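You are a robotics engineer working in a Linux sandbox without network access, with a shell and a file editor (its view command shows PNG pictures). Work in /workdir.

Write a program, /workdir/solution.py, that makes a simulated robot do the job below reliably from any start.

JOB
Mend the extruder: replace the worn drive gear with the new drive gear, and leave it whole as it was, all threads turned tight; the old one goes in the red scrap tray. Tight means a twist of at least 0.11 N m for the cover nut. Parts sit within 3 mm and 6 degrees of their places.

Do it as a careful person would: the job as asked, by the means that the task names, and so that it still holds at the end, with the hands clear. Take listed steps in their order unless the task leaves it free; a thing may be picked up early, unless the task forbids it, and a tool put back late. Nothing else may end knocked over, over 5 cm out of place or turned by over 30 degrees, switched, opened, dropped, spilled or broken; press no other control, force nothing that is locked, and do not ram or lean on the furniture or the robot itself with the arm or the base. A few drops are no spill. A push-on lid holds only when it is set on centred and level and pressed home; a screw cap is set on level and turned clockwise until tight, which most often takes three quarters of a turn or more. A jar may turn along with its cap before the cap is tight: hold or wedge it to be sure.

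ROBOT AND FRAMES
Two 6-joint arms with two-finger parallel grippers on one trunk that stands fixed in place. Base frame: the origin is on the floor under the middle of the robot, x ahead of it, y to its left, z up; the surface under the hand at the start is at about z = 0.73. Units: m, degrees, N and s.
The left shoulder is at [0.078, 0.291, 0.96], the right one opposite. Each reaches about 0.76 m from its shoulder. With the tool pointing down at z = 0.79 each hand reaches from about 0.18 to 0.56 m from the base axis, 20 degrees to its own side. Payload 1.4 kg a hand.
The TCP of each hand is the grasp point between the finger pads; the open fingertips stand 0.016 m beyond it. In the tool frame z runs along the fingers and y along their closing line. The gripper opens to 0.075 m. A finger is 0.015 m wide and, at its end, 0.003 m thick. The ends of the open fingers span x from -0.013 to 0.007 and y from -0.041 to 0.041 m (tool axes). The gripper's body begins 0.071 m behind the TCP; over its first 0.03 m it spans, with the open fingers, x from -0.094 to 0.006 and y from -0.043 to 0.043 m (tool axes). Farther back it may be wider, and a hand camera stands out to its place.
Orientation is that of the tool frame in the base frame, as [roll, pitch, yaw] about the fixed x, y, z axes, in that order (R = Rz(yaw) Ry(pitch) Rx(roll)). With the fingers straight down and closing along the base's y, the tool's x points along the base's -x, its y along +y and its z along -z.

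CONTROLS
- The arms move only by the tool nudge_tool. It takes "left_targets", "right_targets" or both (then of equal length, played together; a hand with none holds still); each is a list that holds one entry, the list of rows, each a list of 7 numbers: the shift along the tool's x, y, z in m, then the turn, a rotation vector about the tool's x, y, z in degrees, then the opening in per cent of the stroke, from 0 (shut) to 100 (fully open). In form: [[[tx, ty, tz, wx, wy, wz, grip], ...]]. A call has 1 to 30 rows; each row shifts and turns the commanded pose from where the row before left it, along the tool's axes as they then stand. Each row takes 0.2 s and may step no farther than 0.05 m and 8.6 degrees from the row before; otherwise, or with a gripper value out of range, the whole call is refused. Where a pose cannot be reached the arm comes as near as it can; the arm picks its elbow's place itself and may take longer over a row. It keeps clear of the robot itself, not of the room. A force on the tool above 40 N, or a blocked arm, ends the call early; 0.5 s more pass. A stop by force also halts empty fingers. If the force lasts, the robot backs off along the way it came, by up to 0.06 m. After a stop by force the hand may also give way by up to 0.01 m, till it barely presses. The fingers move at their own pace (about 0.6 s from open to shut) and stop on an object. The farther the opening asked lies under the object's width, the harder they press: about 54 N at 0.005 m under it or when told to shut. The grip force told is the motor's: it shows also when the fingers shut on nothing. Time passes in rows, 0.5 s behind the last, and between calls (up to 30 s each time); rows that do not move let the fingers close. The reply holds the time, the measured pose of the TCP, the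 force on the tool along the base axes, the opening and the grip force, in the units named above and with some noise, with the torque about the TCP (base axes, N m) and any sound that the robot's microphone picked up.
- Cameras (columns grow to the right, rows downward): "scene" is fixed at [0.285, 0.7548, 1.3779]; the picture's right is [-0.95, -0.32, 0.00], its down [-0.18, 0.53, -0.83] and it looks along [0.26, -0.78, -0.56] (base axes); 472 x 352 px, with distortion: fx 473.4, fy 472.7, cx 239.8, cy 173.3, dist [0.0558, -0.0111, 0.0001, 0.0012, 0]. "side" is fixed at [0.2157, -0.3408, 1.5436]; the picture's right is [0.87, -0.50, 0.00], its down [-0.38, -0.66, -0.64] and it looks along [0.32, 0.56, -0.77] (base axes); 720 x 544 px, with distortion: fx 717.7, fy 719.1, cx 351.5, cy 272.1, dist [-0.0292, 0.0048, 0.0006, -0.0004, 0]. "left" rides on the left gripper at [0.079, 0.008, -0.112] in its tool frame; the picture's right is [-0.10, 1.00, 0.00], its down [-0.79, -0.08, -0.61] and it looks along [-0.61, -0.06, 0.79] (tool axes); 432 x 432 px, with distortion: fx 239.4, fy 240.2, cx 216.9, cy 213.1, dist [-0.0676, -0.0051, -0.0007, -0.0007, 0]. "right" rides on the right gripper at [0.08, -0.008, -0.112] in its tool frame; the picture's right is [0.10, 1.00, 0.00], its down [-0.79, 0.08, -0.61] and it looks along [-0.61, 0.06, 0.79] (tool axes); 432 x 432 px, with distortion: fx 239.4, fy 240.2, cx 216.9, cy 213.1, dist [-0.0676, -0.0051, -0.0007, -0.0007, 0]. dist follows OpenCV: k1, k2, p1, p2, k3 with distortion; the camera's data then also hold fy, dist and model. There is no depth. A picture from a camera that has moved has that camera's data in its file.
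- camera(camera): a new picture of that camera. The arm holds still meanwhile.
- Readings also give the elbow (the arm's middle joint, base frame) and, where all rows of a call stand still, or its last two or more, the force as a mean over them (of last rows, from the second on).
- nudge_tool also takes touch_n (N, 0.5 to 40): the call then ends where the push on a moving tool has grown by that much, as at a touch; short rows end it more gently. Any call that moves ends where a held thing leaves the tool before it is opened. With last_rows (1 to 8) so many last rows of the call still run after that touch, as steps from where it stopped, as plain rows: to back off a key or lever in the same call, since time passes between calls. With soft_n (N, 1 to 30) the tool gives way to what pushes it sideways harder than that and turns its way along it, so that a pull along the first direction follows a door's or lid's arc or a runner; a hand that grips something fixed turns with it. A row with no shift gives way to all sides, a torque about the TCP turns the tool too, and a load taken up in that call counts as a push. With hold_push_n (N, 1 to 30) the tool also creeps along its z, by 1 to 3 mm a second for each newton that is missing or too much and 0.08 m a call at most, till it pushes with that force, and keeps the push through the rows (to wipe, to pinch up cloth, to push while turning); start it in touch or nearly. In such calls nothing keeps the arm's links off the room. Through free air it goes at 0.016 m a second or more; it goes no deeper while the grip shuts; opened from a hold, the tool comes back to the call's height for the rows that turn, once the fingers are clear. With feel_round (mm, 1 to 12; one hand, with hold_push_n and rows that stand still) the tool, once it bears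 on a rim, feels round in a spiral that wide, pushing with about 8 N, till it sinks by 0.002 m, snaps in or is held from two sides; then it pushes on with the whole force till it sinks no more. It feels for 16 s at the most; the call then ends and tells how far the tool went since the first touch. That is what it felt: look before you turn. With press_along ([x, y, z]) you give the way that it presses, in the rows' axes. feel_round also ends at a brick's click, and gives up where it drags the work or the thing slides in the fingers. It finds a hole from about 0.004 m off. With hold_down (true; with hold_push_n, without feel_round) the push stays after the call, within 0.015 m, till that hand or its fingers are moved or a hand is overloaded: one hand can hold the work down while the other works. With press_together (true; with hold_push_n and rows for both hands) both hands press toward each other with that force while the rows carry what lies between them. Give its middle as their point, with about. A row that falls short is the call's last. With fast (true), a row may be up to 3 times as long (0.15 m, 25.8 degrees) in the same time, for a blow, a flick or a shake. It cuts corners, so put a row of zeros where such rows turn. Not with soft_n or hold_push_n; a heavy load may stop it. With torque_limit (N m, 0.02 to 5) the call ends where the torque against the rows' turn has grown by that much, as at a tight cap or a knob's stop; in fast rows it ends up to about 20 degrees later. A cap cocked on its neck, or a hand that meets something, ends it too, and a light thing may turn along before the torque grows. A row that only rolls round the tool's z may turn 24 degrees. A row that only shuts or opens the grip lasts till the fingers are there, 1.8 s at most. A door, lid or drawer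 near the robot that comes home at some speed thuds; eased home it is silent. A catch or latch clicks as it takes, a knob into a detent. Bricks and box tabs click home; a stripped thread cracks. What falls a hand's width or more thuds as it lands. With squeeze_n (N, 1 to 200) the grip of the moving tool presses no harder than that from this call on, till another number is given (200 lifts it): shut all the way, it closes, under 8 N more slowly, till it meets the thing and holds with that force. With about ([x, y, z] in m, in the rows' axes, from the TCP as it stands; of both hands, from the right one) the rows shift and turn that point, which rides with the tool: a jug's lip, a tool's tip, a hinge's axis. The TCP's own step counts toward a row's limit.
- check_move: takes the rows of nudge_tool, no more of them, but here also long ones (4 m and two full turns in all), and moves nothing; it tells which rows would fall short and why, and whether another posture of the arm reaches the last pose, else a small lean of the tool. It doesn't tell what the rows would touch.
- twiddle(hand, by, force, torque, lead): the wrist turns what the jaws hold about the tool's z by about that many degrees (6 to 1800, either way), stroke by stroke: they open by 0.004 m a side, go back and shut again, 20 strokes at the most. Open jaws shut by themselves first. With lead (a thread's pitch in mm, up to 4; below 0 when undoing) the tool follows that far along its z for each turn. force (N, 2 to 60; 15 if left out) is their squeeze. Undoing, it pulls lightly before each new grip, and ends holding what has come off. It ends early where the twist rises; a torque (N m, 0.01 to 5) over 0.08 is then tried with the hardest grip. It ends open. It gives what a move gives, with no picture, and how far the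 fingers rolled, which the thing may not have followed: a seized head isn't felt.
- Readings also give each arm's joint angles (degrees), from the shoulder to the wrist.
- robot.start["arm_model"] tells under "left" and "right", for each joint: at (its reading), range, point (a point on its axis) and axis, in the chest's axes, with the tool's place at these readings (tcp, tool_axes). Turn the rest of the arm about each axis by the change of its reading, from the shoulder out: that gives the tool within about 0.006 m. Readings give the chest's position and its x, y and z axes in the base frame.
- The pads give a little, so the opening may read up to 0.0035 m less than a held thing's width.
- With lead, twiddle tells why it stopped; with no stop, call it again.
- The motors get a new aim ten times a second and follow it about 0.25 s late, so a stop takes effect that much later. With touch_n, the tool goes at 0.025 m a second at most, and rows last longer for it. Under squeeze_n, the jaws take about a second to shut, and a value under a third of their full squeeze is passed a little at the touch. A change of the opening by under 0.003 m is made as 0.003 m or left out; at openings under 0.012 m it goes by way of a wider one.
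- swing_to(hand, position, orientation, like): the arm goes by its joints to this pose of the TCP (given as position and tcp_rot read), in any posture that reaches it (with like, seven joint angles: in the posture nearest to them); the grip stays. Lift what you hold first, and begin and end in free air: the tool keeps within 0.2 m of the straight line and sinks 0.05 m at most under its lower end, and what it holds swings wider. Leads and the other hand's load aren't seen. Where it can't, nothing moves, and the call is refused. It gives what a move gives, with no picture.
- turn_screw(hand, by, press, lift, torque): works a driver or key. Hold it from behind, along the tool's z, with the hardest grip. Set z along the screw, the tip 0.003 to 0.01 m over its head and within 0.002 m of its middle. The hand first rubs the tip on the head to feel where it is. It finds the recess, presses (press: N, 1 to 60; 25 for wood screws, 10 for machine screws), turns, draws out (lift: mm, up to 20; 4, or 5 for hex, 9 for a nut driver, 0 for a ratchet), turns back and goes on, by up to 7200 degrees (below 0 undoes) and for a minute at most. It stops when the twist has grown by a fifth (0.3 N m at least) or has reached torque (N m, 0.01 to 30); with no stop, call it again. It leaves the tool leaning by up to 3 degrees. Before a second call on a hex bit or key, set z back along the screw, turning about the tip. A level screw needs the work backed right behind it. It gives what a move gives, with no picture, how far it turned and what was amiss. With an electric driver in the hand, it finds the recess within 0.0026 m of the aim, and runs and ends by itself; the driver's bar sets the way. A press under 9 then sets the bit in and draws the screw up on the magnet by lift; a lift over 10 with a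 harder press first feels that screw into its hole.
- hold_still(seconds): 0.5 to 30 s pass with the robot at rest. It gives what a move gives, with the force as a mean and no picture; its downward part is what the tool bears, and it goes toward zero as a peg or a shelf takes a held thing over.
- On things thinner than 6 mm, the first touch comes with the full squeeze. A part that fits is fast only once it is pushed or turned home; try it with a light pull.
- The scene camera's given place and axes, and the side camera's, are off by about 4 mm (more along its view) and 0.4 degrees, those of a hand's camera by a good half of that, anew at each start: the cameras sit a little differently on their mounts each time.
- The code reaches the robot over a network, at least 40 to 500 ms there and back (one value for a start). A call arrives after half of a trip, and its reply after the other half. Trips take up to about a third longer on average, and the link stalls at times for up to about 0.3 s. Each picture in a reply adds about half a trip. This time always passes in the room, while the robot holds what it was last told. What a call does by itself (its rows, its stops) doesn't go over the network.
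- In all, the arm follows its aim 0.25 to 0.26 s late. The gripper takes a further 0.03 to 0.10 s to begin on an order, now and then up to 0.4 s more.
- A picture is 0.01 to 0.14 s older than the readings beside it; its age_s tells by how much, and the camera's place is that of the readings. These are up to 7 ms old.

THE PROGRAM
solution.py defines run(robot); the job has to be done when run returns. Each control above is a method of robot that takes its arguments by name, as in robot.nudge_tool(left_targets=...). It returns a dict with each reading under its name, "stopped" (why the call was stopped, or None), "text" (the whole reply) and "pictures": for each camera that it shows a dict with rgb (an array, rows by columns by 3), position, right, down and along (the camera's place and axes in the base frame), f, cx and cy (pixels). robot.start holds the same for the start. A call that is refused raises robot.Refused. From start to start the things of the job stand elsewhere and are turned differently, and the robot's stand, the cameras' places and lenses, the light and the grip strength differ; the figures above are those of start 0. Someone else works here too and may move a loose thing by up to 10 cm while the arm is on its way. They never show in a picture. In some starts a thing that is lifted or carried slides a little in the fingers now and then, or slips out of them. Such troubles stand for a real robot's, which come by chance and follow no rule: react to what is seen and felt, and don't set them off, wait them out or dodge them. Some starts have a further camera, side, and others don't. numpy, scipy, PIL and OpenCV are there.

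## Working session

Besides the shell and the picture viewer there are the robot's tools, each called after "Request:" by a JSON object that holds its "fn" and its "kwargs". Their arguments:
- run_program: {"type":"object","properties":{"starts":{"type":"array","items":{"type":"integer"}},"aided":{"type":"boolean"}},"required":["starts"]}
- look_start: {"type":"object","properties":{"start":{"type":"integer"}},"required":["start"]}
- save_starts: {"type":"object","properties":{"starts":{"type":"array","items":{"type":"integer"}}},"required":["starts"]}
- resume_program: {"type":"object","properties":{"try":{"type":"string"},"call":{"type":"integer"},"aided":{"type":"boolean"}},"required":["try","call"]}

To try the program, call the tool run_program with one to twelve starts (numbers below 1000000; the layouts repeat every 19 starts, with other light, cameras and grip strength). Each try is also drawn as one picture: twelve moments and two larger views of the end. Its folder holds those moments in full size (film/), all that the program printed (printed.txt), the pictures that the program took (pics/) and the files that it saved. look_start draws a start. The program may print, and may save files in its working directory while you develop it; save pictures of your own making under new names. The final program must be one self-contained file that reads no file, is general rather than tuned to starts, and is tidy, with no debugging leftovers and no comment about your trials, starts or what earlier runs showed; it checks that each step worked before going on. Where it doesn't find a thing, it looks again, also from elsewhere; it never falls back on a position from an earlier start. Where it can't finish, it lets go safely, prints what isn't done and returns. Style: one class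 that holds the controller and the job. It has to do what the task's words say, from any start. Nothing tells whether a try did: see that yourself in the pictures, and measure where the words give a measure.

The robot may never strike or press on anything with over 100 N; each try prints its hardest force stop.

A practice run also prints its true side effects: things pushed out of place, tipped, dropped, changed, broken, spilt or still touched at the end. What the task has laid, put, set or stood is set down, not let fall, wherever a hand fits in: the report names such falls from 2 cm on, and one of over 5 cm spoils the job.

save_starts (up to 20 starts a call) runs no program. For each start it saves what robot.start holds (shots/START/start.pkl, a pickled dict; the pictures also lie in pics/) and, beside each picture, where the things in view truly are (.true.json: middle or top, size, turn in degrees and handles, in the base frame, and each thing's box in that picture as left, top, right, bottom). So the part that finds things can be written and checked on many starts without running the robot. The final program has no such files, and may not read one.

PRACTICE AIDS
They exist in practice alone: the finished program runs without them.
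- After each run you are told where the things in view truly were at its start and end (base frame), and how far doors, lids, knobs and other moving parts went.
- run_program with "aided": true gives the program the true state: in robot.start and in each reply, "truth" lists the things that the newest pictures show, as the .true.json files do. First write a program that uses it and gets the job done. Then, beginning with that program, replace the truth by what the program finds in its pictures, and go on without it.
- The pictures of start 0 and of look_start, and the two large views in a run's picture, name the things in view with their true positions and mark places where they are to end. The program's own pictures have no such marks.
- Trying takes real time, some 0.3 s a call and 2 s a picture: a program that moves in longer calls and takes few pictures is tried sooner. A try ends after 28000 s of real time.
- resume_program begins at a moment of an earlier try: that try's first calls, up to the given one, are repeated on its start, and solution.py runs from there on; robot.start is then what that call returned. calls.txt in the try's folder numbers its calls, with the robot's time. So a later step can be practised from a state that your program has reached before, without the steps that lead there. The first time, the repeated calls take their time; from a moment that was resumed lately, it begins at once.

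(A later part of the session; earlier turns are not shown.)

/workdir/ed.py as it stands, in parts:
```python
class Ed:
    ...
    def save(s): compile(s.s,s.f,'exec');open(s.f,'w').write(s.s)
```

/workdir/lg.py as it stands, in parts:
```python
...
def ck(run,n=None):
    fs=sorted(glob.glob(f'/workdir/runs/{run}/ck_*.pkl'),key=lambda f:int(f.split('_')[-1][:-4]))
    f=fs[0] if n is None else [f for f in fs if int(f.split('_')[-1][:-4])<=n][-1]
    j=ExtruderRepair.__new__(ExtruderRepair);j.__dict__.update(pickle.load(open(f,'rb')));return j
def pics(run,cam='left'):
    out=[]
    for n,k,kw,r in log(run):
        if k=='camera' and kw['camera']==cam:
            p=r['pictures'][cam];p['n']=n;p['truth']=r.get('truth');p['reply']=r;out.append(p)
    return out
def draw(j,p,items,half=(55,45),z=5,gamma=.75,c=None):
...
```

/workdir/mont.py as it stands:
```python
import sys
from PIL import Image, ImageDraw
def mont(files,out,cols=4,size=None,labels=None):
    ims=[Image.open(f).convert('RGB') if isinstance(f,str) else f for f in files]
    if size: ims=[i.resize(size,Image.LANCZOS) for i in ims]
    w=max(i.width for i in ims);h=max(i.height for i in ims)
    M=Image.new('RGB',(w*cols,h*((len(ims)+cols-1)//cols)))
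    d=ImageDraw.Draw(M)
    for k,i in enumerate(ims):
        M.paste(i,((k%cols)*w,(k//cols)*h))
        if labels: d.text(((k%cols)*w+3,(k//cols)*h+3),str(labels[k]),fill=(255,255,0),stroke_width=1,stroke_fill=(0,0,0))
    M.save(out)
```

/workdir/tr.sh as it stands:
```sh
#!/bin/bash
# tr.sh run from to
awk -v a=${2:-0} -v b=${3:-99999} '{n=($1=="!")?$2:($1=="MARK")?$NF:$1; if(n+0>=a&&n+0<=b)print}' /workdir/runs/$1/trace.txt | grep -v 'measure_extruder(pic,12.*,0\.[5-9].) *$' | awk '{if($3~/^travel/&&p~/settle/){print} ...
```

Request:
{"fn": "run_program", "kwargs": {"starts": [3,5,7,8,9,10,11,12,13,14,17,18], "aided": true}}

```text
start 3: the program ran to its end; ended at 824 s after 311 calls; force stops 0; side effects: none; picture: runs/031_start3/film.png
truly, at the start (base frame, m): new drive gear middle [0.462, 0.046, 0.747], turned 175.0 degrees; extruder cover middle [0.525, 0.08, 0.804], turned -90.0 degrees; cover nut middle [0.525, 0.115, 0.815], turned -90.0 degrees; cover nut middle [0.525, 0.045, 0.815], turned -90.0 degrees; feed wheel middle [0.525, 0.08, 0.819], turned -90.0 degrees; red scrap tray top [0.559, -0.099, 0.743], turned 21.0 degrees; extruder body middle [0.525, 0.08, 0.78], turned -90.0 degrees; scrap tray middle [0.559, -0.099, 0.75], turned 21.0 degrees; printer repair board middle [0.535, 0.08, 0.741], turned -90.0 degrees
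truly, at the end (base frame, m): new drive gear middle [0.525, 0.08, 0.791], turned 72.0 degrees; extruder cover middle [0.496, 0.197, 0.743], turned -13.0 degrees; cover nut middle [0.488, -0.024, 0.746], turned -19.0 degrees; cover nut middle [0.37, 0.138, 0.737], turned 94.0 degrees; feed wheel middle [0.562, 0.26, 0.745], turned -40.0 degrees; worn drive gear middle [0.551, -0.103, 0.751], turned -36.0 degrees; red scrap tray top [0.559, -0.099, 0.743], turned 21.0 degrees; extruder body middle [0.525, 0.08, 0.78], turned -90.0 degrees; printer repair board middle [0.535, 0.08, 0.741], turned -90.0 degrees; extruder leaflet middle [0.783, 0.101, 0.863], turned -92.0 degrees; scrap tray middle [0.559, -0.099, 0.75], turned 21.0 degrees; pink screen cloth middle [0.605, 0.513, 0.751], its own corners [[0.566, 0.601, 0.732], [0.589, 0.51, 0.731], [0.641, 0.447, 0.731], [0.622, 0.545, 0.78]], 20% lying open; yellow bench cloth middle [0.606, -0.383, 0.749], its own corners [[0.542, -0.316, 0.739], [0.591, -0.387, 0.73], [0.579, -0.429, 0.742], [0.66, -0.312, 0.731]], 25% lying open
Trying again: the cover nut 2 is not where it should be.
Trying again: the cover nut 2 is not where it should be.
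Trying again: the cover is not where it should be.
Stopped: the cover does not go on its pin. Not done: put on the cover, put on the cover nut 1, put on the cover nut 2, put on the feed wheel
cpu 32.065470282 clock 824.2

start 5: the program ran to its end; ended at 784 s after 286 calls; force stops 0; side effects: none; picture: runs/031_start5/film.png
truly, at the start (base frame, m): new drive gear middle [0.425, 0.019, 0.747], turned -55.0 degrees; extruder cover middle [0.525, 0.18, 0.804], turned -90.0 degrees; cover nut middle [0.525, 0.215, 0.815], turned -90.0 degrees; cover nut middle [0.525, 0.145, 0.815], turned -90.0 degrees; feed wheel middle [0.525, 0.18, 0.819], turned -90.0 degrees; red scrap tray top [0.575, -0.02, 0.743], turned -90.0 degrees; extruder body middle [0.525, 0.18, 0.78], turned -90.0 degrees; printer repair board middle [0.535, 0.18, 0.741], turned -90.0 degrees; scrap tray middle [0.575, -0.02, 0.75], turned -90.0 degrees
truly, at the end (base frame, m): new drive gear middle [0.525, 0.18, 0.791], turned -110.0 degrees; extruder cover middle [0.525, 0.181, 0.804], turned -90.0 degrees; cover nut middle [0.526, 0.215, 0.815], turned -68.0 degrees; cover nut middle [0.524, 0.145, 0.815], turned -66.0 degrees; feed wheel middle [0.525, 0.18, 0.819], turned -93.0 degrees; red scrap tray top [0.575, -0.02, 0.743], turned -90.0 degrees; extruder body middle [0.525, 0.18, 0.78], turned -91.0 degrees; printer repair board middle [0.535, 0.18, 0.741], turned -90.0 degrees; scrap tray middle [0.575, -0.02, 0.75], turned -90.0 degrees; extruder leaflet middle [0.811, 0.222, 0.863], turned -92.0 degrees; yellow bench cloth middle [0.606, -0.283, 0.749], its own corners [[0.542, -0.216, 0.739], [0.591, -0.287, 0.73], [0.579, -0.329, 0.742],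 [0.66, -0.212, 0.731]], 25% lying open
The extruder is mended.
cpu 23.573059901 clock 783.5

start 7: the program ran to its end; ended at 763 s after 308 calls; force stops 0; side effects: none; picture: runs/031_start7/film.png
truly, at the start (base frame, m): new drive gear middle [0.455, 0.189, 0.747], turned -66.0 degrees; extruder cover middle [0.525, 0.13, 0.804], turned -90.0 degrees; cover nut middle [0.525, 0.165, 0.815], turned -90.0 degrees; cover nut middle [0.525, 0.095, 0.815], turned -90.0 degrees; feed wheel middle [0.525, 0.13, 0.819], turned -90.0 degrees; red scrap tray top [0.572, 0.005, 0.743], turned -117.0 degrees; extruder body middle [0.525, 0.13, 0.78], turned -90.0 degrees; printer repair board middle [0.535, 0.13, 0.741], turned -90.0 degrees; scrap tray middle [0.572, 0.005, 0.75], turned -117.0 degrees
truly, at the end (base frame, m): new drive gear middle [0.524, 0.13, 0.791], turned -139.0 degrees; extruder cover middle [0.525, 0.131, 0.804], turned -90.0 degrees; cover nut middle [0.526, 0.165, 0.815], turned -63.0 degrees; cover nut middle [0.524, 0.095, 0.815], turned -59.0 degrees; feed wheel middle [0.525, 0.13, 0.819], turned -93.0 degrees; worn drive gear middle [0.574, 0.02, 0.751], turned -25.0 degrees; red scrap tray top [0.572, 0.005, 0.743], turned -117.0 degrees; extruder body middle [0.525, 0.13, 0.78], turned -91.0 degrees; printer repair board middle [0.535, 0.13, 0.741], turned -90.0 degrees; scrap tray middle [0.572, 0.005, 0.75], turned -117.0 degrees; extruder leaflet middle [0.779, 0.236, 0.863], turned -93.0 degrees; yellow bench cloth middle [0.606, -0.333, 0.749], its own corners [[0.542, -0.266, 0.739], [0.591, -0.337, 0.73], [0.579, -0.379, 0.742], [0.66, -0.262, 0.731]], 25% lying open
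The extruder is mended.
cpu 26.498871876 clock 763.2

start 8: the program ran to its end; ended at 1064 s after 377 calls; force stops 0; side effects: none; picture: runs/031_start8/film.png
truly, at the start (base frame, m): new drive gear middle [0.46, 0.022, 0.747], turned -28.0 degrees; extruder cover middle [0.525, 0.08, 0.804], turned -90.0 degrees; cover nut middle [0.525, 0.115, 0.815], turned -90.0 degrees; cover nut middle [0.525, 0.045, 0.815], turned -90.0 degrees; feed wheel middle [0.525, 0.08, 0.819], turned -90.0 degrees; red scrap tray top [0.573, -0.078, 0.743], turned -132.0 degrees; scrap tray middle [0.573, -0.078, 0.75], turned -132.0 degrees; extruder body middle [0.525, 0.08, 0.78], turned -90.0 degrees; printer repair board middle [0.535, 0.08, 0.741], turned -90.0 degrees
truly, at the end (base frame, m): new drive gear middle [0.525, 0.08, 0.791], turned -139.0 degrees; extruder cover middle [0.526, 0.079, 0.804], turned -92.0 degrees; cover nut middle [0.526, 0.115, 0.815], turned -3.0 degrees; cover nut middle [0.524, 0.045, 0.815], turned 128.0 degrees; feed wheel middle [0.525, 0.08, 0.819], turned -93.0 degrees; red scrap tray top [0.573, -0.078, 0.743], turned -132.0 degrees; extruder body middle [0.525, 0.08, 0.78], turned -91.0 degrees; printer repair board middle [0.535, 0.08, 0.741], turned -90.0 degrees; scrap tray middle [0.573, -0.078, 0.75], turned -132.0 degrees; extruder leaflet middle [0.812, 0.053, 0.863], turned -91.0 degrees; yellow bench cloth middle [0.606, -0.383, 0.749], its own corners [[0.542, -0.316, 0.739], [0.591, -0.387, 0.73], [0.579, -0.429, 0.742], [0.66, -0.312, 0.731]], 25% lying open
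Trying again: the cover nut 1 is not where it should be.
Trying again: the cover nut 2 is not where it should be.
The extruder is mended.
cpu 32.476217283 clock 1063.9

start 9: the program ran to its end; ended at 746 s after 265 calls; force stops 0; side effects: none; picture: runs/031_start9/film.png
truly, at the start (base frame, m): new drive gear middle [0.442, 0.116, 0.747], turned -62.0 degrees; extruder cover middle [0.525, 0.08, 0.804], turned -90.0 degrees; cover nut middle [0.525, 0.115, 0.815], turned -90.0 degrees; cover nut middle [0.525, 0.045, 0.815], turned -90.0 degrees; feed wheel middle [0.525, 0.08, 0.819], turned -90.0 degrees; red scrap tray top [0.566, -0.066, 0.743], turned -105.0 degrees; extruder body middle [0.525, 0.08, 0.78], turned -90.0 degrees; printer repair board middle [0.535, 0.08, 0.741], turned -90.0 degrees; scrap tray middle [0.566, -0.066, 0.75], turned -105.0 degrees
truly, at the end (base frame, m): new drive gear middle [0.525, 0.08, 0.791], turned -131.0 degrees; extruder cover middle [0.525, 0.081, 0.804], turned -91.0 degrees; cover nut middle [0.525, 0.115, 0.815], turned -61.0 degrees; cover nut middle [0.524, 0.045, 0.815], turned -80.0 degrees; feed wheel middle [0.525, 0.08, 0.819], turned -91.0 degrees; red scrap tray top [0.566, -0.066, 0.743], turned -105.0 degrees; extruder body middle [0.525, 0.08, 0.78], turned -91.0 degrees; printer repair board middle [0.535, 0.08, 0.741], turned -90.0 degrees; scrap tray middle [0.566, -0.066, 0.75], turned -105.0 degrees; extruder leaflet middle [0.784, 0.155, 0.863], turned -89.0 degrees; yellow bench cloth middle [0.606, -0.383, 0.749], its own corners [[0.542, -0.316, 0.739], [0.591, -0.387, 0.73], [0.579, -0.429, 0.742], [0.66, -0.312, 0.731]], 25% lying open
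The extruder is mended.
cpu 21.841767531 clock 745.5

start 10: the program ran to its end; ended at 739 s after 285 calls; force stops 0; side effects: none; picture: runs/031_start10/film.png
truly, at the start (base frame, m): new drive gear middle [0.442, 0.021, 0.747], turned 6.0 degrees; extruder cover middle [0.525, 0.13, 0.804], turned -90.0 degrees; cover nut middle [0.525, 0.165, 0.815], turned -90.0 degrees; cover nut middle [0.525, 0.095, 0.815], turned -90.0 degrees; feed wheel middle [0.525, 0.13, 0.819], turned -90.0 degrees; red scrap tray top [0.567, -0.039, 0.743], turned -170.0 degrees; extruder body middle [0.525, 0.13, 0.78], turned -90.0 degrees; printer repair board middle [0.535, 0.13, 0.741], turned -90.0 degrees; scrap tray middle [0.567, -0.039, 0.75], turned -170.0 degrees
truly, at the end (base frame, m): new drive gear middle [0.525, 0.13, 0.791], turned -50.0 degrees; extruder cover middle [0.525, 0.131, 0.804], turned -90.0 degrees; cover nut middle [0.526, 0.165, 0.815], turned -88.0 degrees; cover nut middle [0.524, 0.095, 0.815], turned -52.0 degrees; feed wheel middle [0.525, 0.13, 0.819], turned -92.0 degrees; worn drive gear middle [0.559, -0.039, 0.751], turned -34.0 degrees; red scrap tray top [0.567, -0.039, 0.743], turned -170.0 degrees; extruder body middle [0.525, 0.13, 0.78], turned -91.0 degrees; printer repair board middle [0.535, 0.13, 0.741], turned -90.0 degrees; scrap tray middle [0.567, -0.039, 0.75], turned -170.0 degrees; extruder leaflet middle [0.818, 0.153, 0.863], turned -77.0 degrees; yellow bench cloth middle [0.606, -0.333, 0.749], its own corners [[0.542, -0.266, 0.739], [0.591, -0.337, 0.73], [0.579, -0.379, 0.742], [0.66, -0.262, 0.731]], 25% lying open
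Trying again: the cover nut 1 is not where it should be.
The extruder is mended.
cpu 33.436764728 clock 738.7

start 11: the program ran to its end; ended at 755 s after 291 calls; force stops 0; side effects: none; picture: runs/031_start11/film.png
truly, at the start (base frame, m): new drive gear middle [0.524, 0.016, 0.747], turned -32.0 degrees; extruder cover middle [0.525, 0.13, 0.804], turned -90.0 degrees; cover nut middle [0.525, 0.165, 0.815], turned -90.0 degrees; cover nut middle [0.525, 0.095, 0.815], turned -90.0 degrees; feed wheel middle [0.525, 0.13, 0.819], turned -90.0 degrees; red scrap tray top [0.575, -0.07, 0.743], turned -90.0 degrees; extruder body middle [0.525, 0.13, 0.78], turned -90.0 degrees; printer repair board middle [0.535, 0.13, 0.741], turned -90.0 degrees; scrap tray middle [0.575, -0.07, 0.75], turned -90.0 degrees
truly, at the end (base frame, m): new drive gear middle [0.525, 0.13, 0.791], turned -75.0 degrees; extruder cover middle [0.525, 0.131, 0.804], turned -90.0 degrees; cover nut middle [0.526, 0.165, 0.815], turned -88.0 degrees; cover nut middle [0.525, 0.095, 0.815], turned -57.0 degrees; feed wheel middle [0.525, 0.13, 0.819], turned -92.0 degrees; red scrap tray top [0.575, -0.07, 0.743], turned -90.0 degrees; extruder body middle [0.525, 0.13, 0.78], turned -91.0 degrees; printer repair board middle [0.535, 0.13, 0.741], turned -90.0 degrees; scrap tray middle [0.575, -0.07, 0.75], turned -90.0 degrees; extruder leaflet middle [0.806, 0.126, 0.863], turned -91.0 degrees; yellow bench cloth middle [0.606, -0.333, 0.749], its own corners [[0.542, -0.266, 0.739], [0.591, -0.337, 0.73], [0.579, -0.379, 0.742], [0.66, -0.262, 0.731]], 25% lying open
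Trying again: the cover nut 1 is not where it should be.
The extruder is mended.
cpu 35.203577615 clock 755.3

start 12: the program ran to its end; ended at 754 s after 309 calls; force stops 0; side effects: none; picture: runs/031_start12/film.png
truly, at the start (base frame, m): new drive gear middle [0.401, -0.012, 0.737], turned -90.0 degrees; extruder cover middle [0.525, 0.08, 0.804], turned -90.0 degrees; cover nut middle [0.525, 0.115, 0.815], turned -90.0 degrees; cover nut middle [0.525, 0.045, 0.815], turned -90.0 degrees; feed wheel middle [0.525, 0.08, 0.819], turned -90.0 degrees; red scrap tray top [0.575, -0.12, 0.743], turned -90.0 degrees; extruder body middle [0.525, 0.08, 0.78], turned -90.0 degrees; printer repair board middle [0.535, 0.08, 0.741], turned -90.0 degrees; scrap tray middle [0.575, -0.12, 0.75], turned -90.0 degrees
truly, at the end (base frame, m): new drive gear middle [0.525, 0.08, 0.791], turned 90.0 degrees; extruder cover middle [0.525, 0.081, 0.804], turned -90.0 degrees; cover nut middle [0.525, 0.115, 0.815], turned -65.0 degrees; cover nut middle [0.524, 0.045, 0.815], turned -66.0 degrees; feed wheel middle [0.525, 0.08, 0.819], turned -91.0 degrees; worn drive gear middle [0.586, -0.108, 0.751], turned -37.0 degrees; red scrap tray top [0.575, -0.12, 0.743], turned -90.0 degrees; extruder body middle [0.525, 0.08, 0.78], turned -91.0 degrees; printer repair board middle [0.535, 0.08, 0.741], turned -90.0 degrees; scrap tray middle [0.575, -0.12, 0.75], turned -90.0 degrees; extruder leaflet middle [0.815, 0.092, 0.863], turned -101.0 degrees; yellow bench cloth middle [0.606, -0.383, 0.749], its own corners [[0.542, -0.316, 0.739], [0.591, -0.387, 0.73], [0.579, -0.429, 0.742], [0.66, -0.312, 0.731]], 25% lying open
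The extruder is mended.
cpu 26.487619407 clock 753.9

start 13: the program ran to its end; ended at 886 s after 370 calls; force stops 0; side effects: none; picture: runs/031_start13/film.png
truly, at the start (base frame, m): new drive gear middle [0.426, 0.114, 0.747], turned 77.0 degrees; extruder cover middle [0.525, 0.08, 0.804], turned -90.0 degrees; cover nut middle [0.525, 0.115, 0.815], turned -90.0 degrees; cover nut middle [0.525, 0.045, 0.815], turned -90.0 degrees; feed wheel middle [0.525, 0.08, 0.819], turned -90.0 degrees; red scrap tray top [0.554, -0.097, 0.743], turned -166.0 degrees; extruder body middle [0.525, 0.08, 0.78], turned -90.0 degrees; scrap tray middle [0.554, -0.097, 0.75], turned -166.0 degrees; printer repair board middle [0.535, 0.08, 0.741], turned -90.0 degrees
truly, at the end (base frame, m): new drive gear middle [0.525, 0.08, 0.791], turned 13.0 degrees; extruder cover middle [0.525, 0.081, 0.804], turned -90.0 degrees; cover nut middle [0.526, 0.115, 0.815], turned 47.0 degrees; cover nut middle [0.524, 0.045, 0.815], turned 138.0 degrees; feed wheel middle [0.525, 0.08, 0.819], turned -93.0 degrees; worn drive gear middle [0.548, -0.103, 0.751], turned -37.0 degrees; red scrap tray top [0.554, -0.097, 0.743], turned -166.0 degrees; extruder body middle [0.525, 0.08, 0.78], turned -91.0 degrees; printer repair board middle [0.535, 0.08, 0.741], turned -90.0 degrees; scrap tray middle [0.554, -0.097, 0.75], turned -166.0 degrees; extruder leaflet middle [0.805, 0.019, 0.863], turned -89.0 degrees; yellow bench cloth middle [0.606, -0.383, 0.749], its own corners [[0.542, -0.316, 0.739], [0.591, -0.387, 0.73], [0.579, -0.429, 0.742], [0.66, -0.312, 0.731]], 25% lying open
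Trying again: the cover nut 1 is not where it should be.
Trying again: the cover nut 2 is not where it should be.
The extruder is mended.
cpu 43.092490577 clock 885.8

start 14: the program ran to its end; ended at 580 s after 217 calls; force stops 0; side effects: none; picture: runs/031_start14/film.png
truly, at the start (base frame, m): new drive gear middle [0.52, 0.204, 0.747], turned 34.0 degrees; extruder cover middle [0.525, 0.08, 0.804], turned -90.0 degrees; cover nut middle [0.525, 0.115, 0.815], turned -90.0 degrees; cover nut middle [0.525, 0.045, 0.815], turned -90.0 degrees; feed wheel middle [0.525, 0.08, 0.819], turned -90.0 degrees; red scrap tray top [0.551, -0.104, 0.743], turned -32.0 degrees; extruder body middle [0.525, 0.08, 0.78], turned -90.0 degrees; printer repair board middle [0.535, 0.08, 0.741], turned -90.0 degrees; scrap tray middle [0.551, -0.104, 0.75], turned -32.0 degrees
truly, at the end (base frame, m): new drive gear middle [0.525, 0.08, 0.791], turned -43.0 degrees; extruder cover middle [0.525, 0.081, 0.804], turned -89.0 degrees; cover nut middle [0.474, 0.154, 0.746], turned -35.0 degrees; cover nut middle [0.473, 0.008, 0.746], turned -46.0 degrees; feed wheel middle [0.561, 0.261, 0.745], turned -40.0 degrees; extruder body middle [0.525, 0.08, 0.78], turned -89.0 degrees; printer repair board middle [0.535, 0.08, 0.741], turned -90.0 degrees; scrap tray middle [0.551, -0.104, 0.75], turned -32.0 degrees; extruder leaflet middle [0.785, 0.059, 0.863], turned -94.0 degrees; yellow bench cloth middle [0.606, -0.383, 0.749], its own corners [[0.542, -0.316, 0.739], [0.591, -0.387, 0.73], [0.579, -0.429, 0.742], [0.66, -0.312, 0.731]], 25% lying open; pink screen cloth middle [0.605, 0.513, 0.751], its own corners [[0.566, 0.601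, 0.732], [0.589, 0.51, 0.731], [0.641, 0.447, 0.731], [0.622, 0.545, 0.78]], 20% lying open
Trying again: the cover nut 1 is not where it should be.
Trying again: the cover nut 1 is not where it should be.
Trying again: the cover nut 1 is not where it should be.
Trying again: the cover nut 1 is not where it should be.
Trying again: the cover nut 1 is not where it should be.
Trying again: the cover nut 1 is not where it should be.
Trying again: the cover nut 1 is not where it should be.
Trying again: the cover nut 1 is not where it should be.
Stopped: too many attempts. Not done: put on the cover nut 1, put on the cover nut 2, put on the feed wheel
cpu 27.804502074 clock 580.3

start 17: the program ran to its end; ended at 880 s after 313 calls; force stops 0; side effects: none; picture: runs/031_start17/film.png
truly, at the start (base frame, m): new drive gear middle [0.426, 0.0, 0.747], turned -109.0 degrees; extruder cover middle [0.525, 0.08, 0.804], turned -90.0 degrees; cover nut middle [0.525, 0.115, 0.815], turned -90.0 degrees; cover nut middle [0.525, 0.045, 0.815], turned -90.0 degrees; feed wheel middle [0.525, 0.08, 0.819], turned -90.0 degrees; red scrap tray top [0.575, -0.12, 0.743], turned -90.0 degrees; extruder body middle [0.525, 0.08, 0.78], turned -90.0 degrees; scrap tray middle [0.575, -0.12, 0.75], turned -90.0 degrees; printer repair board middle [0.535, 0.08, 0.741], turned -90.0 degrees
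truly, at the end (base frame, m): new drive gear middle [0.525, 0.08, 0.791], turned -161.0 degrees; extruder cover middle [0.526, 0.08, 0.804], turned -91.0 degrees; cover nut middle [0.526, 0.115, 0.815], turned -55.0 degrees; cover nut middle [0.524, 0.045, 0.815], turned -102.0 degrees; feed wheel middle [0.487, -0.024, 0.745], turned -43.0 degrees; worn drive gear middle [0.584, -0.109, 0.751], turned -38.0 degrees; red scrap tray top [0.575, -0.12, 0.743], turned -90.0 degrees; extruder body middle [0.525, 0.08, 0.78], turned -91.0 degrees; printer repair board middle [0.535, 0.08, 0.741], turned -90.0 degrees; scrap tray middle [0.575, -0.12, 0.75], turned -90.0 degrees; extruder leaflet middle [0.802, 0.078, 0.863], turned -85.0 degrees; yellow bench cloth middle [0.606, -0.383, 0.749], its own corners [[0.542, -0.316, 0.739], [0.591, -0.387, 0.73], [0.579, -0.429, 0.742], [0.66, -0.312, 0.731]], 25% lying open
Trying again: the feed wheel is not where it should be.
Trying again: the feed wheel is not where it should be.
Trying again: the feed wheel is not where it should be.
Trying again: the feed wheel is not where it should be.
Trying again: the feed wheel is not where it should be.
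Trying again: the feed wheel is not where it should be.
Trying again: the feed wheel is not where it should be.
Trying again: the feed wheel is not where it should be.
Stopped: too many attempts. Not done: put on the feed wheel
cpu 33.461813328 clock 879.7

start 18: the program ran to its end; ended at 744 s after 296 calls; force stops 0; side effects: none; picture: runs/031_start18/film.png
truly, at the start (base frame, m): new drive gear middle [0.441, -0.117, 0.747], turned 177.0 degrees; extruder cover middle [0.525, 0.08, 0.804], turned -90.0 degrees; cover nut middle [0.525, 0.115, 0.815], turned -90.0 degrees; cover nut middle [0.525, 0.045, 0.815], turned -90.0 degrees; feed wheel middle [0.525, 0.08, 0.819], turned -90.0 degrees; red scrap tray top [0.543, -0.065, 0.743], turned -121.0 degrees; extruder body middle [0.525, 0.08, 0.78], turned -90.0 degrees; scrap tray middle [0.543, -0.065, 0.75], turned -121.0 degrees; printer repair board middle [0.535, 0.08, 0.741], turned -90.0 degrees
truly, at the end (base frame, m): new drive gear middle [0.525, 0.08, 0.791], turned 135.0 degrees; extruder cover middle [0.525, 0.079, 0.804], turned -91.0 degrees; cover nut middle [0.526, 0.115, 0.815], turned -42.0 degrees; cover nut middle [0.524, 0.045, 0.815], turned -98.0 degrees; feed wheel middle [0.525, 0.08, 0.819], turned -92.0 degrees; red scrap tray top [0.543, -0.065, 0.743], turned -121.0 degrees; extruder body middle [0.525, 0.08, 0.78], turned -91.0 degrees; printer repair board middle [0.535, 0.08, 0.741], turned -90.0 degrees; scrap tray middle [0.543, -0.065, 0.75], turned -121.0 degrees; extruder leaflet middle [0.799, 0.065, 0.863], turned -92.0 degrees; yellow bench cloth middle [0.606, -0.383, 0.749], its own corners [[0.542, -0.316, 0.739], [0.591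, -0.387, 0.73], [0.579, -0.429, 0.742], [0.66, -0.312, 0.731]], 25% lying open
Trying again: the cover nut 2 is not where it should be.
The extruder is mended.
cpu 23.658637929 clock 744.3
```

```bash
cd /workdir && python3 sm.py 031
```

```text
031_start3 [s:@0 40s] [t:fw@15 35s ! 23 None heard: pop] [t:cn1@31 95s st14] [t:cn2@59 216s pl4 st30 in2 ! 103 stopped in row 10 (left hand): the held thing left the | Trying again: the cover nut 2 is not where it should be. | ! 127 stopped in row 10 (left hand): the held thing left the | Trying again: the cover nut 2 is not where it should be.] [t:c@144 33s] [s:wg@157 54s] [p:ng@179 43s in1] [p:c@198 296s of12 in2 Trying again: the cover is not where it should be. | Stopped: the cover does not go on its pin. Not done: put on the cover,] 
031_start5 [s:@0 40s] [t:fw@15 38s ! 25 None heard: pop] [t:cn1@33 99s st14] [t:cn2@63 97s st14] [t:c@92 31s] [s:wg@104 53s] [p:ng@124 75s of3 in1] [p:c@155 32s] [p:cn1@170 118s st13] [p:cn2@215 112s st13] [p:fw@256 70s of2] 
031_start7 [s:@0 38s] [t:fw@15 32s ! 23 None heard: pop] [t:cn1@31 93s st14] [t:cn2@60 90s st14] [t:c@88 30s] [s:wg@101 65s] [p:ng@129 33s in1] [p:c@146 33s] [p:cn1@163 132s of2 pl2 st13] [p:cn2@217 145s of2 pl2 st14 ti2] [p:fw@281 52s] 
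031_start8 [s:@0 43s] [t:fw@15 36s ! 23 None heard: pop] [t:cn1@30 196s pl4 st23 in1 ! 65 stopped in row 14 (left hand): the held thing left the  | Trying again: the cover nut 1 is not where it should be. | ! 72 stopped in row 10 (left hand): the held thing left the ] [t:cn2@93 156s pl2 st29] [t:c@142 36s] [s:wg@155 59s] [p:ng@177 88s of2 in1] [p:c@212 40s] [p:cn1@229 132s st14] [p:cn2@275 189s st25 in1 Trying again: the cover nut 2 is not where it should be.] [p:fw@348 67s] 
031_start9 [s:@0 41s] [t:fw@15 34s ! 23 None heard: pop] [t:cn1@30 97s st14] [t:cn2@58 100s st14] [t:c@87 34s] [s:wg@100 54s] [p:ng@120 38s in1] [p:c@137 37s] [p:cn1@154 114s st13] [p:cn2@195 126s st14 ti2] [p:fw@242 52s] 
031_start10 [s:@0 38s] [t:fw@15 29s ! 23 None heard: pop] [t:cn1@30 94s st14] [t:cn2@60 101s st15] [t:c@92 28s] [s:wg@104 49s] [p:ng@124 48s of2 in1] [p:c@147 30s] [p:cn1@162 130s st13 in2 Trying again: the cover nut 1 is not where it should be.] [p:cn2@211 109s st14] [p:fw@254 64s of2] 
031_start11 [s:@0 38s] [t:fw@15 34s ! 25 None heard: pop] [t:cn1@32 98s st14] [t:cn2@63 103s st17] [t:c@95 32s] [s:wg@109 55s] [p:ng@133 35s in1] [p:c@150 30s] [p:cn1@165 137s st13 in2 Trying again: the cover nut 1 is not where it should be.] [p:cn2@217 114s st16] [p:fw@262 61s of2] 
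031_start12 [s:@0 36s] [t:fw@15 32s ! 25 None heard: pop] [t:cn1@32 92s st14] [t:cn2@61 118s pl2 st20] [t:c@103 31s] [s:wg@117 52s] [p:ng@139 81s in2 tip1] [p:c@178 29s] [p:cn1@193 101s st13] [p:cn2@234 120s st16] [p:fw@286 44s] 
031_start13 [s:@0 37s] [t:fw@15 31s ! 23 None heard: pop] [t:cn1@31 116s pl2 st18] [t:cn2@70 129s pl2 st27] [t:c@118 31s] [s:wg@132 49s] [p:ng@154 36s in1] [p:c@173 29s] [p:cn1@188 123s of2 st14 in1 ! 196 stopped in row 6 (left hand): the held thing left the  | Trying again: the cover nut 1 is not where it should be.] [p:cn2@240 224s of3 pl3 st23 in4 ti2 ! 286 stopped in row 11 (left hand): the held thing left the | Trying again: the cover nut 2 is not where it should be.] [p:fw@341 61s of2] 
031_start14 [s:@0 38s] [t:fw@15 32s ! 23 None heard: pop] [t:cn1@30 98s st14] [t:cn2@60 125s pl2 st25] [t:c@105 34s] [s:wg@120 57s] [p:ng@144 36s in1] [p:c@161 33s] [p:cn1@177 112s in7 Trying again: the cover nut 1 is not where it should be. | Trying again: the cover nut 1 is not where it should be. | Trying again: the cover nut 1 is not where it should be. | Trying again: the cover nut 1 is not where it should be. | Trying again: the cover nut 1 is not where it should be. | Trying again: the cover nut 1 is not where it should be. | Trying again: the cover nut 1 is not where it should be. | Trying again: the cover nut 1 is not where it should be. | Stopped: too many attempts. Not done: put on the cover nut 1, put on t] 
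031_start17 [s:@0 40s] [t:fw@15 38s ! 25 None heard: pop] [t:cn1@32 99s st14] [t:cn2@61 106s st18] [t:c@94 37s] [s:wg@109 58s] [p:ng@131 59s of2 in1] [p:c@156 41s] [p:cn1@175 121s st13] [p:cn2@219 120s st17] [p:fw@265 139s in7 Trying again: the feed wheel is not where it should be. | Trying again: the feed wheel is not where it should be. | Trying again: the feed wheel is not where it should be. | Trying again: the feed wheel is not where it should be. | Trying again: the feed wheel is not where it should be. | Trying again: the feed wheel is not where it should be. | Trying again: the feed wheel is not where it should be. | Trying again: the feed wheel is not where it should be. | Stopped: too many attempts. Not done: put on the feed wheel] 
031_start18 [s:@0 37s] [t:fw@15 30s ! 23 None heard: pop] [t:cn1@30 95s st14] [t:cn2@59 129s pl2 st24] [t:c@103 31s] [s:wg@117 49s] [p:ng@137 33s in1] [p:c@154 33s] [p:cn1@171 110s st13] [p:cn2@215 135s st20 in1 Trying again: the cover nut 2 is not where it should be.] [p:fw@273 44s] 
```

```bash
cd /workdir && F='s/rest\[[^]]*\]//; s/F\[[^]]*\]//; s/ Mz[-0-9.]*//; s/body \[.*//'; echo "$F" > F.sed; W=250 ./tr.sh 031_start14 177 188 | sed "$F" | cut -c1-190; echo; W=250 ./tr.sh 031_start17 265 278 | sed "$F" | cut -c1-190
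```

```text
MARK put_on cover nut 1 call 177
 177 468 put_on(cover nut 1)
 177 468 fetch(cover nut 1)
 177 468 pick_up(cover nut 1,[473.5 150.7 763. ],None,(20,26,32,38))
 178 474 travel(<-55.9 77.1 -14.1 y-50 t20>,41) -> <-56.2 76.9 -13.7 y-50 t20> w41.2 g0 
 179 474 measure_loose(pic,cover nut 1,24,0.10) -> True [474.5 151.7 750. ]<-52.7 75.5 -62.1 y5 t0> q0.61 TRUE [474. 154. 746.] y-35 t0 
 180 478 settle(<-54.9 78.1 -42.1 y-50 t20>) -> True <-54.7 77.5 -42.8 y-50 t20> w41.2 g0 
 181 478 measure_loose(pic,cover nut 1,8,0.10) -> False [474.5 151.7 750. ]<-52.7 75.5 -62.1 y5 t0> q0.00 TRUE [474. 154. 746.] y-35 t0 
 181 478 find(cover nut 1)
 181 478 inspect(cover nut 1,[474.5 151.7 744.1])
 182 483 travel(<-55.9 76.6 -13.0 y-20 t20>,41,False) -> <-54.9 76.2 -9.0 y-20 t21> w41.2 g0 
 183 483 measure_loose(pic,cover nut 1,26,3) -> True [474. 149.9 749.7]<-53.2 73.7 -62.4 y0 t0> q0.64 TRUE [474. 154. 746.] y-35 t0 
 183 483 inspect(cover nut 1,[474.5 151.7 744.1]) -> True 
 183 483 put_on(cover nut 1)
 183 483 fetch(cover nut 1)
 183 483 pick_up(cover nut 1,[474. 149.9 762.7],None,(20,26,32,38))
 184 491 travel(<-55.4 76.3 -14.4 y-50 t20>,41) -> <-55.1 77.3 -15.1 y-50 t20> w41.2 g0 
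 185 491 measure_loose(pic,cover nut 1,24,3) -> False [474. 149.9 749.7]<-53.2 73.7 -62.4 y0 t0> q0.49 TRUE [474. 154. 746.] y-35 t0 
 185 491 find(cover nut 1)
 185 491 inspect(cover nut 1,[474. 149.9 744.1])
 186 496 travel(<-56.4 74.8 -13.0 y-20 t20>,41,False) -> <-55.9 73.0 -8.4 y-20 t21> w41.2 g0 
 187 496 measure_loose(pic,cover nut 1,26,3) -> True [473.6 149.9 750.4]<-53.6 73.7 -61.8 y0 t0> q0.64 TRUE [474. 154. 746.] y-35 t0 
 187 496 inspect(cover nut 1,[474. 149.9 744.1]) -> True 
 187 496 put_on(cover nut 1)
 187 496 fetch(cover nut 1)
 187 496 pick_up(cover nut 1,[473.6 149.9 763.4],None,(20,26,32,38))
 188 503 travel(<-56.4 75.7 -13.8 y-35 t20>,41) -> <-56.3 75.2 -13.7 y-35 t20> w41.2 g0 

MARK put_on feed wheel call 265
 265 741 put_on(feed wheel)
 265 741 fetch(feed wheel)
 265 741 pick_up(feed wheel,[485. -22.9 764.7],None,(20,26,32,38))
 266 748 travel(<-42.9 -104.4 -12.9 y-8 t20>,48) -> <-43.2 -104.2 -14.0 y-7 t20> w48.1 g0 
 267 748 measure_loose(pic,feed wheel,24,0.10) -> True [486.3 -24.3 751.7]<-38.2 -106.3 -60.4 y46 t0> q0.89 TRUE [487. -24. 745.] y-43 t0 
 268 752 settle(<-41.6 -105.8 -40.9 y-8 t20>) -> True <-42.1 -104.7 -41.3 y-8 t20> w48.1 g0 
 269 752 measure_loose(pic,feed wheel,8,0.10) -> False [486.3 -24.3 751.7]<-38.2 -106.3 -60.4 y46 t0> q0.07 TRUE [487. -24. 745.] y-43 t0 
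 269 752 find(feed wheel)
 269 752 inspect(feed wheel,[486.3 -24.3 744.5])
 270 757 travel(<-40.9 -104.2 -13.5 y-38 t20>,48,False) -> <-42.3 -104.6 -8.4 y-38 t20> w48.1 g0 
 271 757 measure_loose(pic,feed wheel,26,3) -> True [487.4 -24. 751.1]<-37.2 -106.0 -61.0 y-1 t0> q0.89 TRUE [487. -24. 745.] y-43 t0 
 271 757 inspect(feed wheel,[486.3 -24.3 744.5]) -> True 
 271 757 put_on(feed wheel)
 271 757 fetch(feed wheel)
 271 757 pick_up(feed wheel,[487.4 -24. 764.1],None,(20,26,32,38))
 272 765 travel(<-40.5 -105.5 -13.5 y-8 t20>,48) -> <-40.7 -106.0 -11.0 y-8 t20> w48.1 g0 
 273 765 measure_loose(pic,feed wheel,24,3) -> True [487. -24.9 750.9]<-37.5 -106.9 -61.1 y-1 t0> q0.91 TRUE [487. -24. 745.] y-43 t0 
 274 769 settle(<-40.9 -106.4 -41.6 y-8 t20>) -> True <-41.2 -106.2 -42.2 y-8 t20> w48.1 g0 
 275 769 measure_loose(pic,feed wheel,8,3) -> False [487. -24.9 750.9]<-37.5 -106.9 -61.1 y-1 t0> q0.00 TRUE [487. -24. 745.] y-43 t0 
 275 769 find(feed wheel)
 275 769 inspect(feed wheel,[487. -24.9 744.5])
 276 774 travel(<-40.2 -104.7 -13.5 y-38 t20>,48,False) -> <-40.0 -105.4 -11.0 y-38 t20> w48.1 g0 
 277 774 measure_loose(pic,feed wheel,26,3) -> True [487.3 -24. 751.2]<-37.2 -105.9 -60.8 y-1 t0> q0.87 TRUE [487. -24. 745.] y-43 t0 
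 277 774 inspect(feed wheel,[487. -24.9 744.5]) -> True 
 277 774 put_on(feed wheel)
 277 774 fetch(feed wheel)
 277 774 pick_up(feed wheel,[487.3 -24. 764.2],None,(20,26,32,38))
 278 782 travel(<-40.6 -105.5 -13.3 y-8 t20>,48) -> <-39.5 -105.2 -11.6 y-8 t20> w48.1 g0 
```

```bash
cd /workdir && cat > v2.py <<'EOF'
"v2.py run:n,run:n ... : overlays with raw fits"
import sys
from lg import *
ims=[];half=tuple(map(int,sys.argv[2].split(','))) if len(sys.argv)>2 else (70,60)
items=[x.split(':') for x in sys.argv[1].split(',')];c=2 if len(items)<=4 else 3;cache={}
for run,n in items:
    n=int(n);j=ck(run,n)
    if run not in cache: cache[run]={p['n']:p for p in pics(run)}
    p=cache[run][n];F=p.get('fits',[]);raw=sorted([f for f in F if f[0]=='raw'],key=lambda f:-f[3])[:1]
    it=[(f[1],f[2],'lime') for f in F if f[0] in('load','loose')]+[(f[1],f[2],'red') for f in raw]
    im=draw(j,p,it,half=half,z=1200/c/half[0]/2) if it else Image.fromarray(p['rgb']).rotate(180)
    ImageDraw.Draw(im).text((4,4),f'{run}:{n} raw q '+' '.join('%.2f'%f[3] for f in raw),fill='yellow');ims.append(im)
W=max(i.width for i in ims);H=max(i.height for i in ims);m=Image.new('RGB',(W*c,H*((len(ims)+c-1)//c)))
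for k,i in enumerate(ims): m.paste(i,(k%c*W,k//c*H))
m.save('pics/v.png')
EOF
python3 v2.py 031_start14:179,031_start14:181,031_start14:185,031_start17:267,031_start17:269,031_start17:275
```

```text
(no output)
```

View /workdir/pics/v.png

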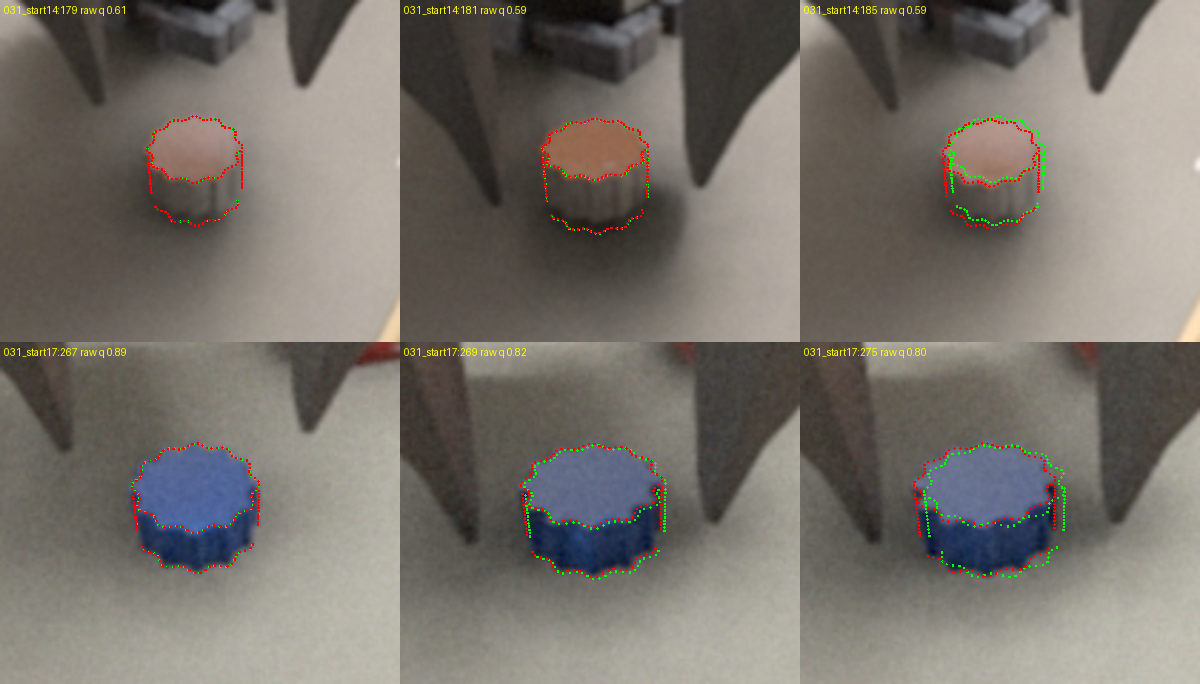

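```bash
cd /workdir && W=250 ./tr.sh 031_start3 198 240 | grep -v 'follow_load\|measure_extr\|rescale' | sed -f F.sed | cut -c1-175
```

```text
MARK put_on cover call 198
 198 528 put_on(cover)
 198 528 fetch(cover)
 198 528 pick_up(cover,[491.6 199. 757.4],[-12.9 167.1],(20,26,32,38))
 199 535 travel(<-41.8 120.7 -19.2 y-13 t20>,62) -> <-42.6 120.3 -19.2 y-13 t20> w61.5 g0 
 200 535 measure_loose(pic,cover,24,0.10) -> False [491.6 199. 743.6]<-38.5 119.9 -65.0 y77 t0> q0.27 TRUE [559. 184. 743.] y-16 t0 
 200 535 find(cover)
 200 535 inspect(cover,[491.6 199. 743.6])
 201 538 travel(<-41.8 120.7 -15.2 y-13 t20>,62,False) -> <-42.5 121.1 -17.8 y-13 t20> w61.5 g0 
 202 538 measure_loose(pic,cover,26,3) -> False [491.6 199. 743.6]<-38.5 119.9 -65.0 y77 t0> q0.31 TRUE [559. 184. 743.] y-16 t0 
 202 538 inspect(cover,[491.6 199. 743.6]) -> False 
 203 542 travel(<-42.5 121.1 72.0 y-13 t20>,75,False) -> <-42.5 119.7 70.9 y-13 t19> w74.5 g0 
 204 545 travel(<-37.6 118.1 95.4 y-63 t0>,75,False) -> <-37.7 118.9 96.7 y-63 t0> w74.5 g0 
 205 545 spot_coloured(pic,cover) -> ([559.3 188.5 743.6]) 
 205 545 inspect(cover,[559.3 188.5 743.6])
 206 550 travel(<25.8 109.8 -15.2 y-13 t20>,62,False) -> <26.4 109.0 -10.9 y-13 t21> w61.5 g0 
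 207 550 measure_loose(pic,cover,26,3) -> True [561.1 184.5 745.5]<31.1 105.0 -63.1 y74 t3> q0.80 TRUE [559. 184. 743.] y-16 t0 
 207 550 inspect(cover,[559.3 188.5 743.6]) -> True 
 207 550 put_on(cover)
 207 550 fetch(cover)
 207 550 pick_up(cover,[561.3 184.5 759.3],[-15.5 164.5],(20,26,32,38))
 208 555 travel(<26.8 106.1 -17.6 y-16 t23>,62) -> <27.0 104.9 -15.6 y-16 t24> w61.5 g0 
 209 555 measure_loose(pic,cover,24,3) -> True [560.3 184. 745.7]<30.3 104.5 -62.9 y74 t3> q0.77 TRUE [559. 184. 743.] y-16 t0 
 210 559 settle(<26.1 105.6 -45.4 y-16 t23>) -> True <26.1 105.7 -46.1 y-16 t23> w61.5 g0 
 211 559 measure_loose(pic,cover,8,3) -> True [559.8 183.9 744.8]<29.8 104.4 -63.8 y73 t4> q0.72 TRUE [559. 184. 743.] y-16 t0 
 212 561 close_on(cover,<29.8 104.4 -63.8 y73 t4>) -> <26.8 106.3 -46.0 y-16 t23> w42.8 g41 
 213 561 measure_loose(pic,cover,6,3) -> True [558.6 183.5 745.2]<28.6 104.0 -63.4 y74 t3> q0.67 TRUE [559. 184. 743.] y-16 t0 
 213 561 offer(cover,-90,0)
 214 568 travel(<1.8 1.4 61.1 y-90 t20>) -> <2.2 1.8 61.7 y-90 t20> w42.8 g41  part<0.3 0.4 44.2 y0 t0> held[ 4.7 -1.7 17. ] q0.67
 215 568 sight(0.20) -> (pic,True) <0.5 4.0 60.9 y-90 t20> w42.8 g41  part<-0.2 2.5 43.0 y-1 t2> held[ 4.8 -0.6 17.4] q0.50  TRUE [525. 75. 847.] y-90 t5 
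 216 572 settle(<0.2 1.7 45.5 y-89 t21>) -> True <-0.1 2.4 44.5 y-89 t21> w42.8 g41  part<-0.4 0.7 26.6 y-0 t0> held[ 4.8 -0.6 17.4] q0.50
 217 572 sight(0.20) -> (pic,True) <0.4 1.9 44.8 y-89 t21> w42.8 g41  part<0.4 0.7 25.8 y0 t2> held[ 5.6 -0.4 18.2] q0.63  TRUE [525. 73. 830.] y-89 t4 
 218 576 glide(<0.2 1.8 34.4 y-89 t22>,1.50,1.00) -> <0.7 2.6 39.2 y-89 t22> w42.8 g41  part<0.6 0.8 20.3 y0 t0> held[ 5.6 -0.4 18.2] q0.63
 218 576 drive_home(cover,-90)
 219 576 sight(1) -> (pic,True) <1.1 1.5 39.2 y-89 t22> w42.8 g41  part<0.9 -0.0 20.3 y-0 t1> held[ 5.6 -0.4 18.1] q0.64  TRUE [526. 73. 826.] y-89 t3 
 219 576 drive_home(cover,-90) -> False 
 219 576 offer(cover,-90,1)
 220 580 settle(<0.2 0.7 45.6 y-89 t22>) -> True <-0.7 1.5 43.1 y-89 t22> w42.8 g41  part<-1.0 0.9 24.9 y0 t0> held[ 6.2 -0.4 17. ] q0.64
 221 580 sight(0.20) -> (pic,True) <-0.8 0.9 42.7 y-90 t22> w42.8 g41  part<-1.0 0.2 24.6 y-0 t0> held[ 6.2 -0.3 17. ] q0.61  TRUE [524. 72. 829.] y-89 t3 
 222 584 settle(<0.2 0.7 45.6 y-89 t22>) -> True <0.5 0.8 45.7 y-89 t22> w42.8 g41  part<0.3 0.0 27.6 y0 t0> held[ 6.2 -0.3 17. ] q0.61
 223 584 sight(0.20) -> (pic,True) <0.4 0.6 45.4 y-89 t22> w42.8 g41  part<0.3 -0.2 27.3 y1 t0> held[ 6.2 -0.2 17.1] q0.64  TRUE [525. 72. 832.] y-89 t3 
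 224 587 glide(<0.2 0.8 37.6 y-89 t22>,2) -> <0.7 1.2 38.8 y-89 t22> w42.8 g41  part<0.5 0.4 20.7 y0 t0> held[ 6.2 -0.2 17.1] q0.64
 226 597 glide(<0.2 0.8 33.6 y-89 t22>,1.50,1.00) -> <1.4 0.6 38.5 y-89 t23> w42.8 g41  part<1.4 -0.3 20.3 y0 t1> held[ 6.2 -0.2 17.1] q0.64
 226 597 drive_home(cover,-90)
 227 597 sight(1) -> (pic,True) <2.3 0.6 39.0 y-89 t22> w42.8 g41  part<2.1 -0.1 20.8 y-0 t0> held[ 6.2 -0.3 17.1] q0.58  TRUE [527. 72. 826.] y-89 t3 
 227 597 drive_home(cover,-90) -> False 
 227 597 offer(cover,-90,2)
 228 601 settle(<0.1 0.2 45.3 y-89 t22>) -> True <0.4 1.1 45.8 y-89 t22> w42.8 g41  part<0.3 0.9 28.1 y0 t0> held[ 6.6 -0.3 16.5] q0.58
 229 601 sight(0.20) -> (pic,True) <1.0 1.9 46.5 y-89 t22> w42.8 g41  part<0.9 1.7 28.8 y0 t0> held[ 6.6 -0.2 16.5] q0.62  TRUE [526. 73. 833.] y-89 t3 
 230 605 settle(<0.1 0.2 45.3 y-89 t22>) -> True <0.4 0.3 46.7 y-89 t22> w42.8 g41  part<0.3 0.1 29.0 y0 t0> held[ 6.6 -0.2 16.5] q0.62
 231 605 sight(0.20) -> (pic,True) <0.2 -0.2 46.6 y-89 t22> w42.8 g41  part<0.2 -0.4 28.8 y0 t0> held[ 6.5 -0.2 16.5] q0.62  TRUE [525. 71. 833.] y-89 t3 
 232 609 glide(<0.1 0.2 37.3 y-89 t22>,2) -> <1.3 -0.1 39.4 y-89 t22> w42.8 g41  part<1.2 -0.4 21.6 y0 t0> held[ 6.5 -0.2 16.5] q0.62
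 234 619 glide(<0.1 0.2 33.3 y-89 t22>,1.50,1.00) -> <2.0 -0.4 39.0 y-89 t23> w42.8 g41  part<2.0 -0.7 21.2 y0 t1> held[ 6.5 -0.2 16.5] q0.62
 234 619 drive_home(cover,-90)
 235 619 sight(1) -> (pic,True) <2.5 -0.7 38.9 y-89 t22> w42.8 g41  part<2.3 -0.9 21.1 y-0 t0> held[ 6.5 -0.3 16.5] q0.60  TRUE [527. 71. 826.] y-89 t3 
 235 619 drive_home(cover,-90) -> False 
 235 619 offer(cover,-90,3)
 236 623 settle(<0.2 -0.1 45.0 y-89 t22>) -> True <-0.2 -0.8 46.5 y-89 t22> w42.8 g41  part<-0.3 -0.7 28.9 y-0 t0> held[ 6.7 -0.3 16.2] q0.60
 237 623 sight(0.20) -> (pic,True) <-0.5 -1.4 45.7 y-89 t22> w42.8 g41  part<-0.6 -1.3 28.1 y0 t0> held[ 6.7 -0.2 16.2] q0.64  TRUE [525. 70. 833.] y-89 t3 
 238 626 settle(<0.1 -0.1 45.1 y-89 t22>) -> True <0.9 -0.7 45.7 y-89 t22> w42.8 g41  part<0.9 -0.5 28.1 y0 t0> held[ 6.7 -0.2 16.2] q0.64
 239 626 sight(0.20) -> (pic,True) <1.2 0.7 46.7 y-89 t22> w42.8 g41  part<1.1 0.8 29.1 y0 t0> held[ 6.7 -0.2 16.2] q0.62  TRUE [526. 72. 833.] y-89 t3 
```

```bash
cd /workdir && python3 v2.py 031_start3:209,031_start3:213,031_start3:215,031_start3:221 150,150
```

```text
(no output)
```

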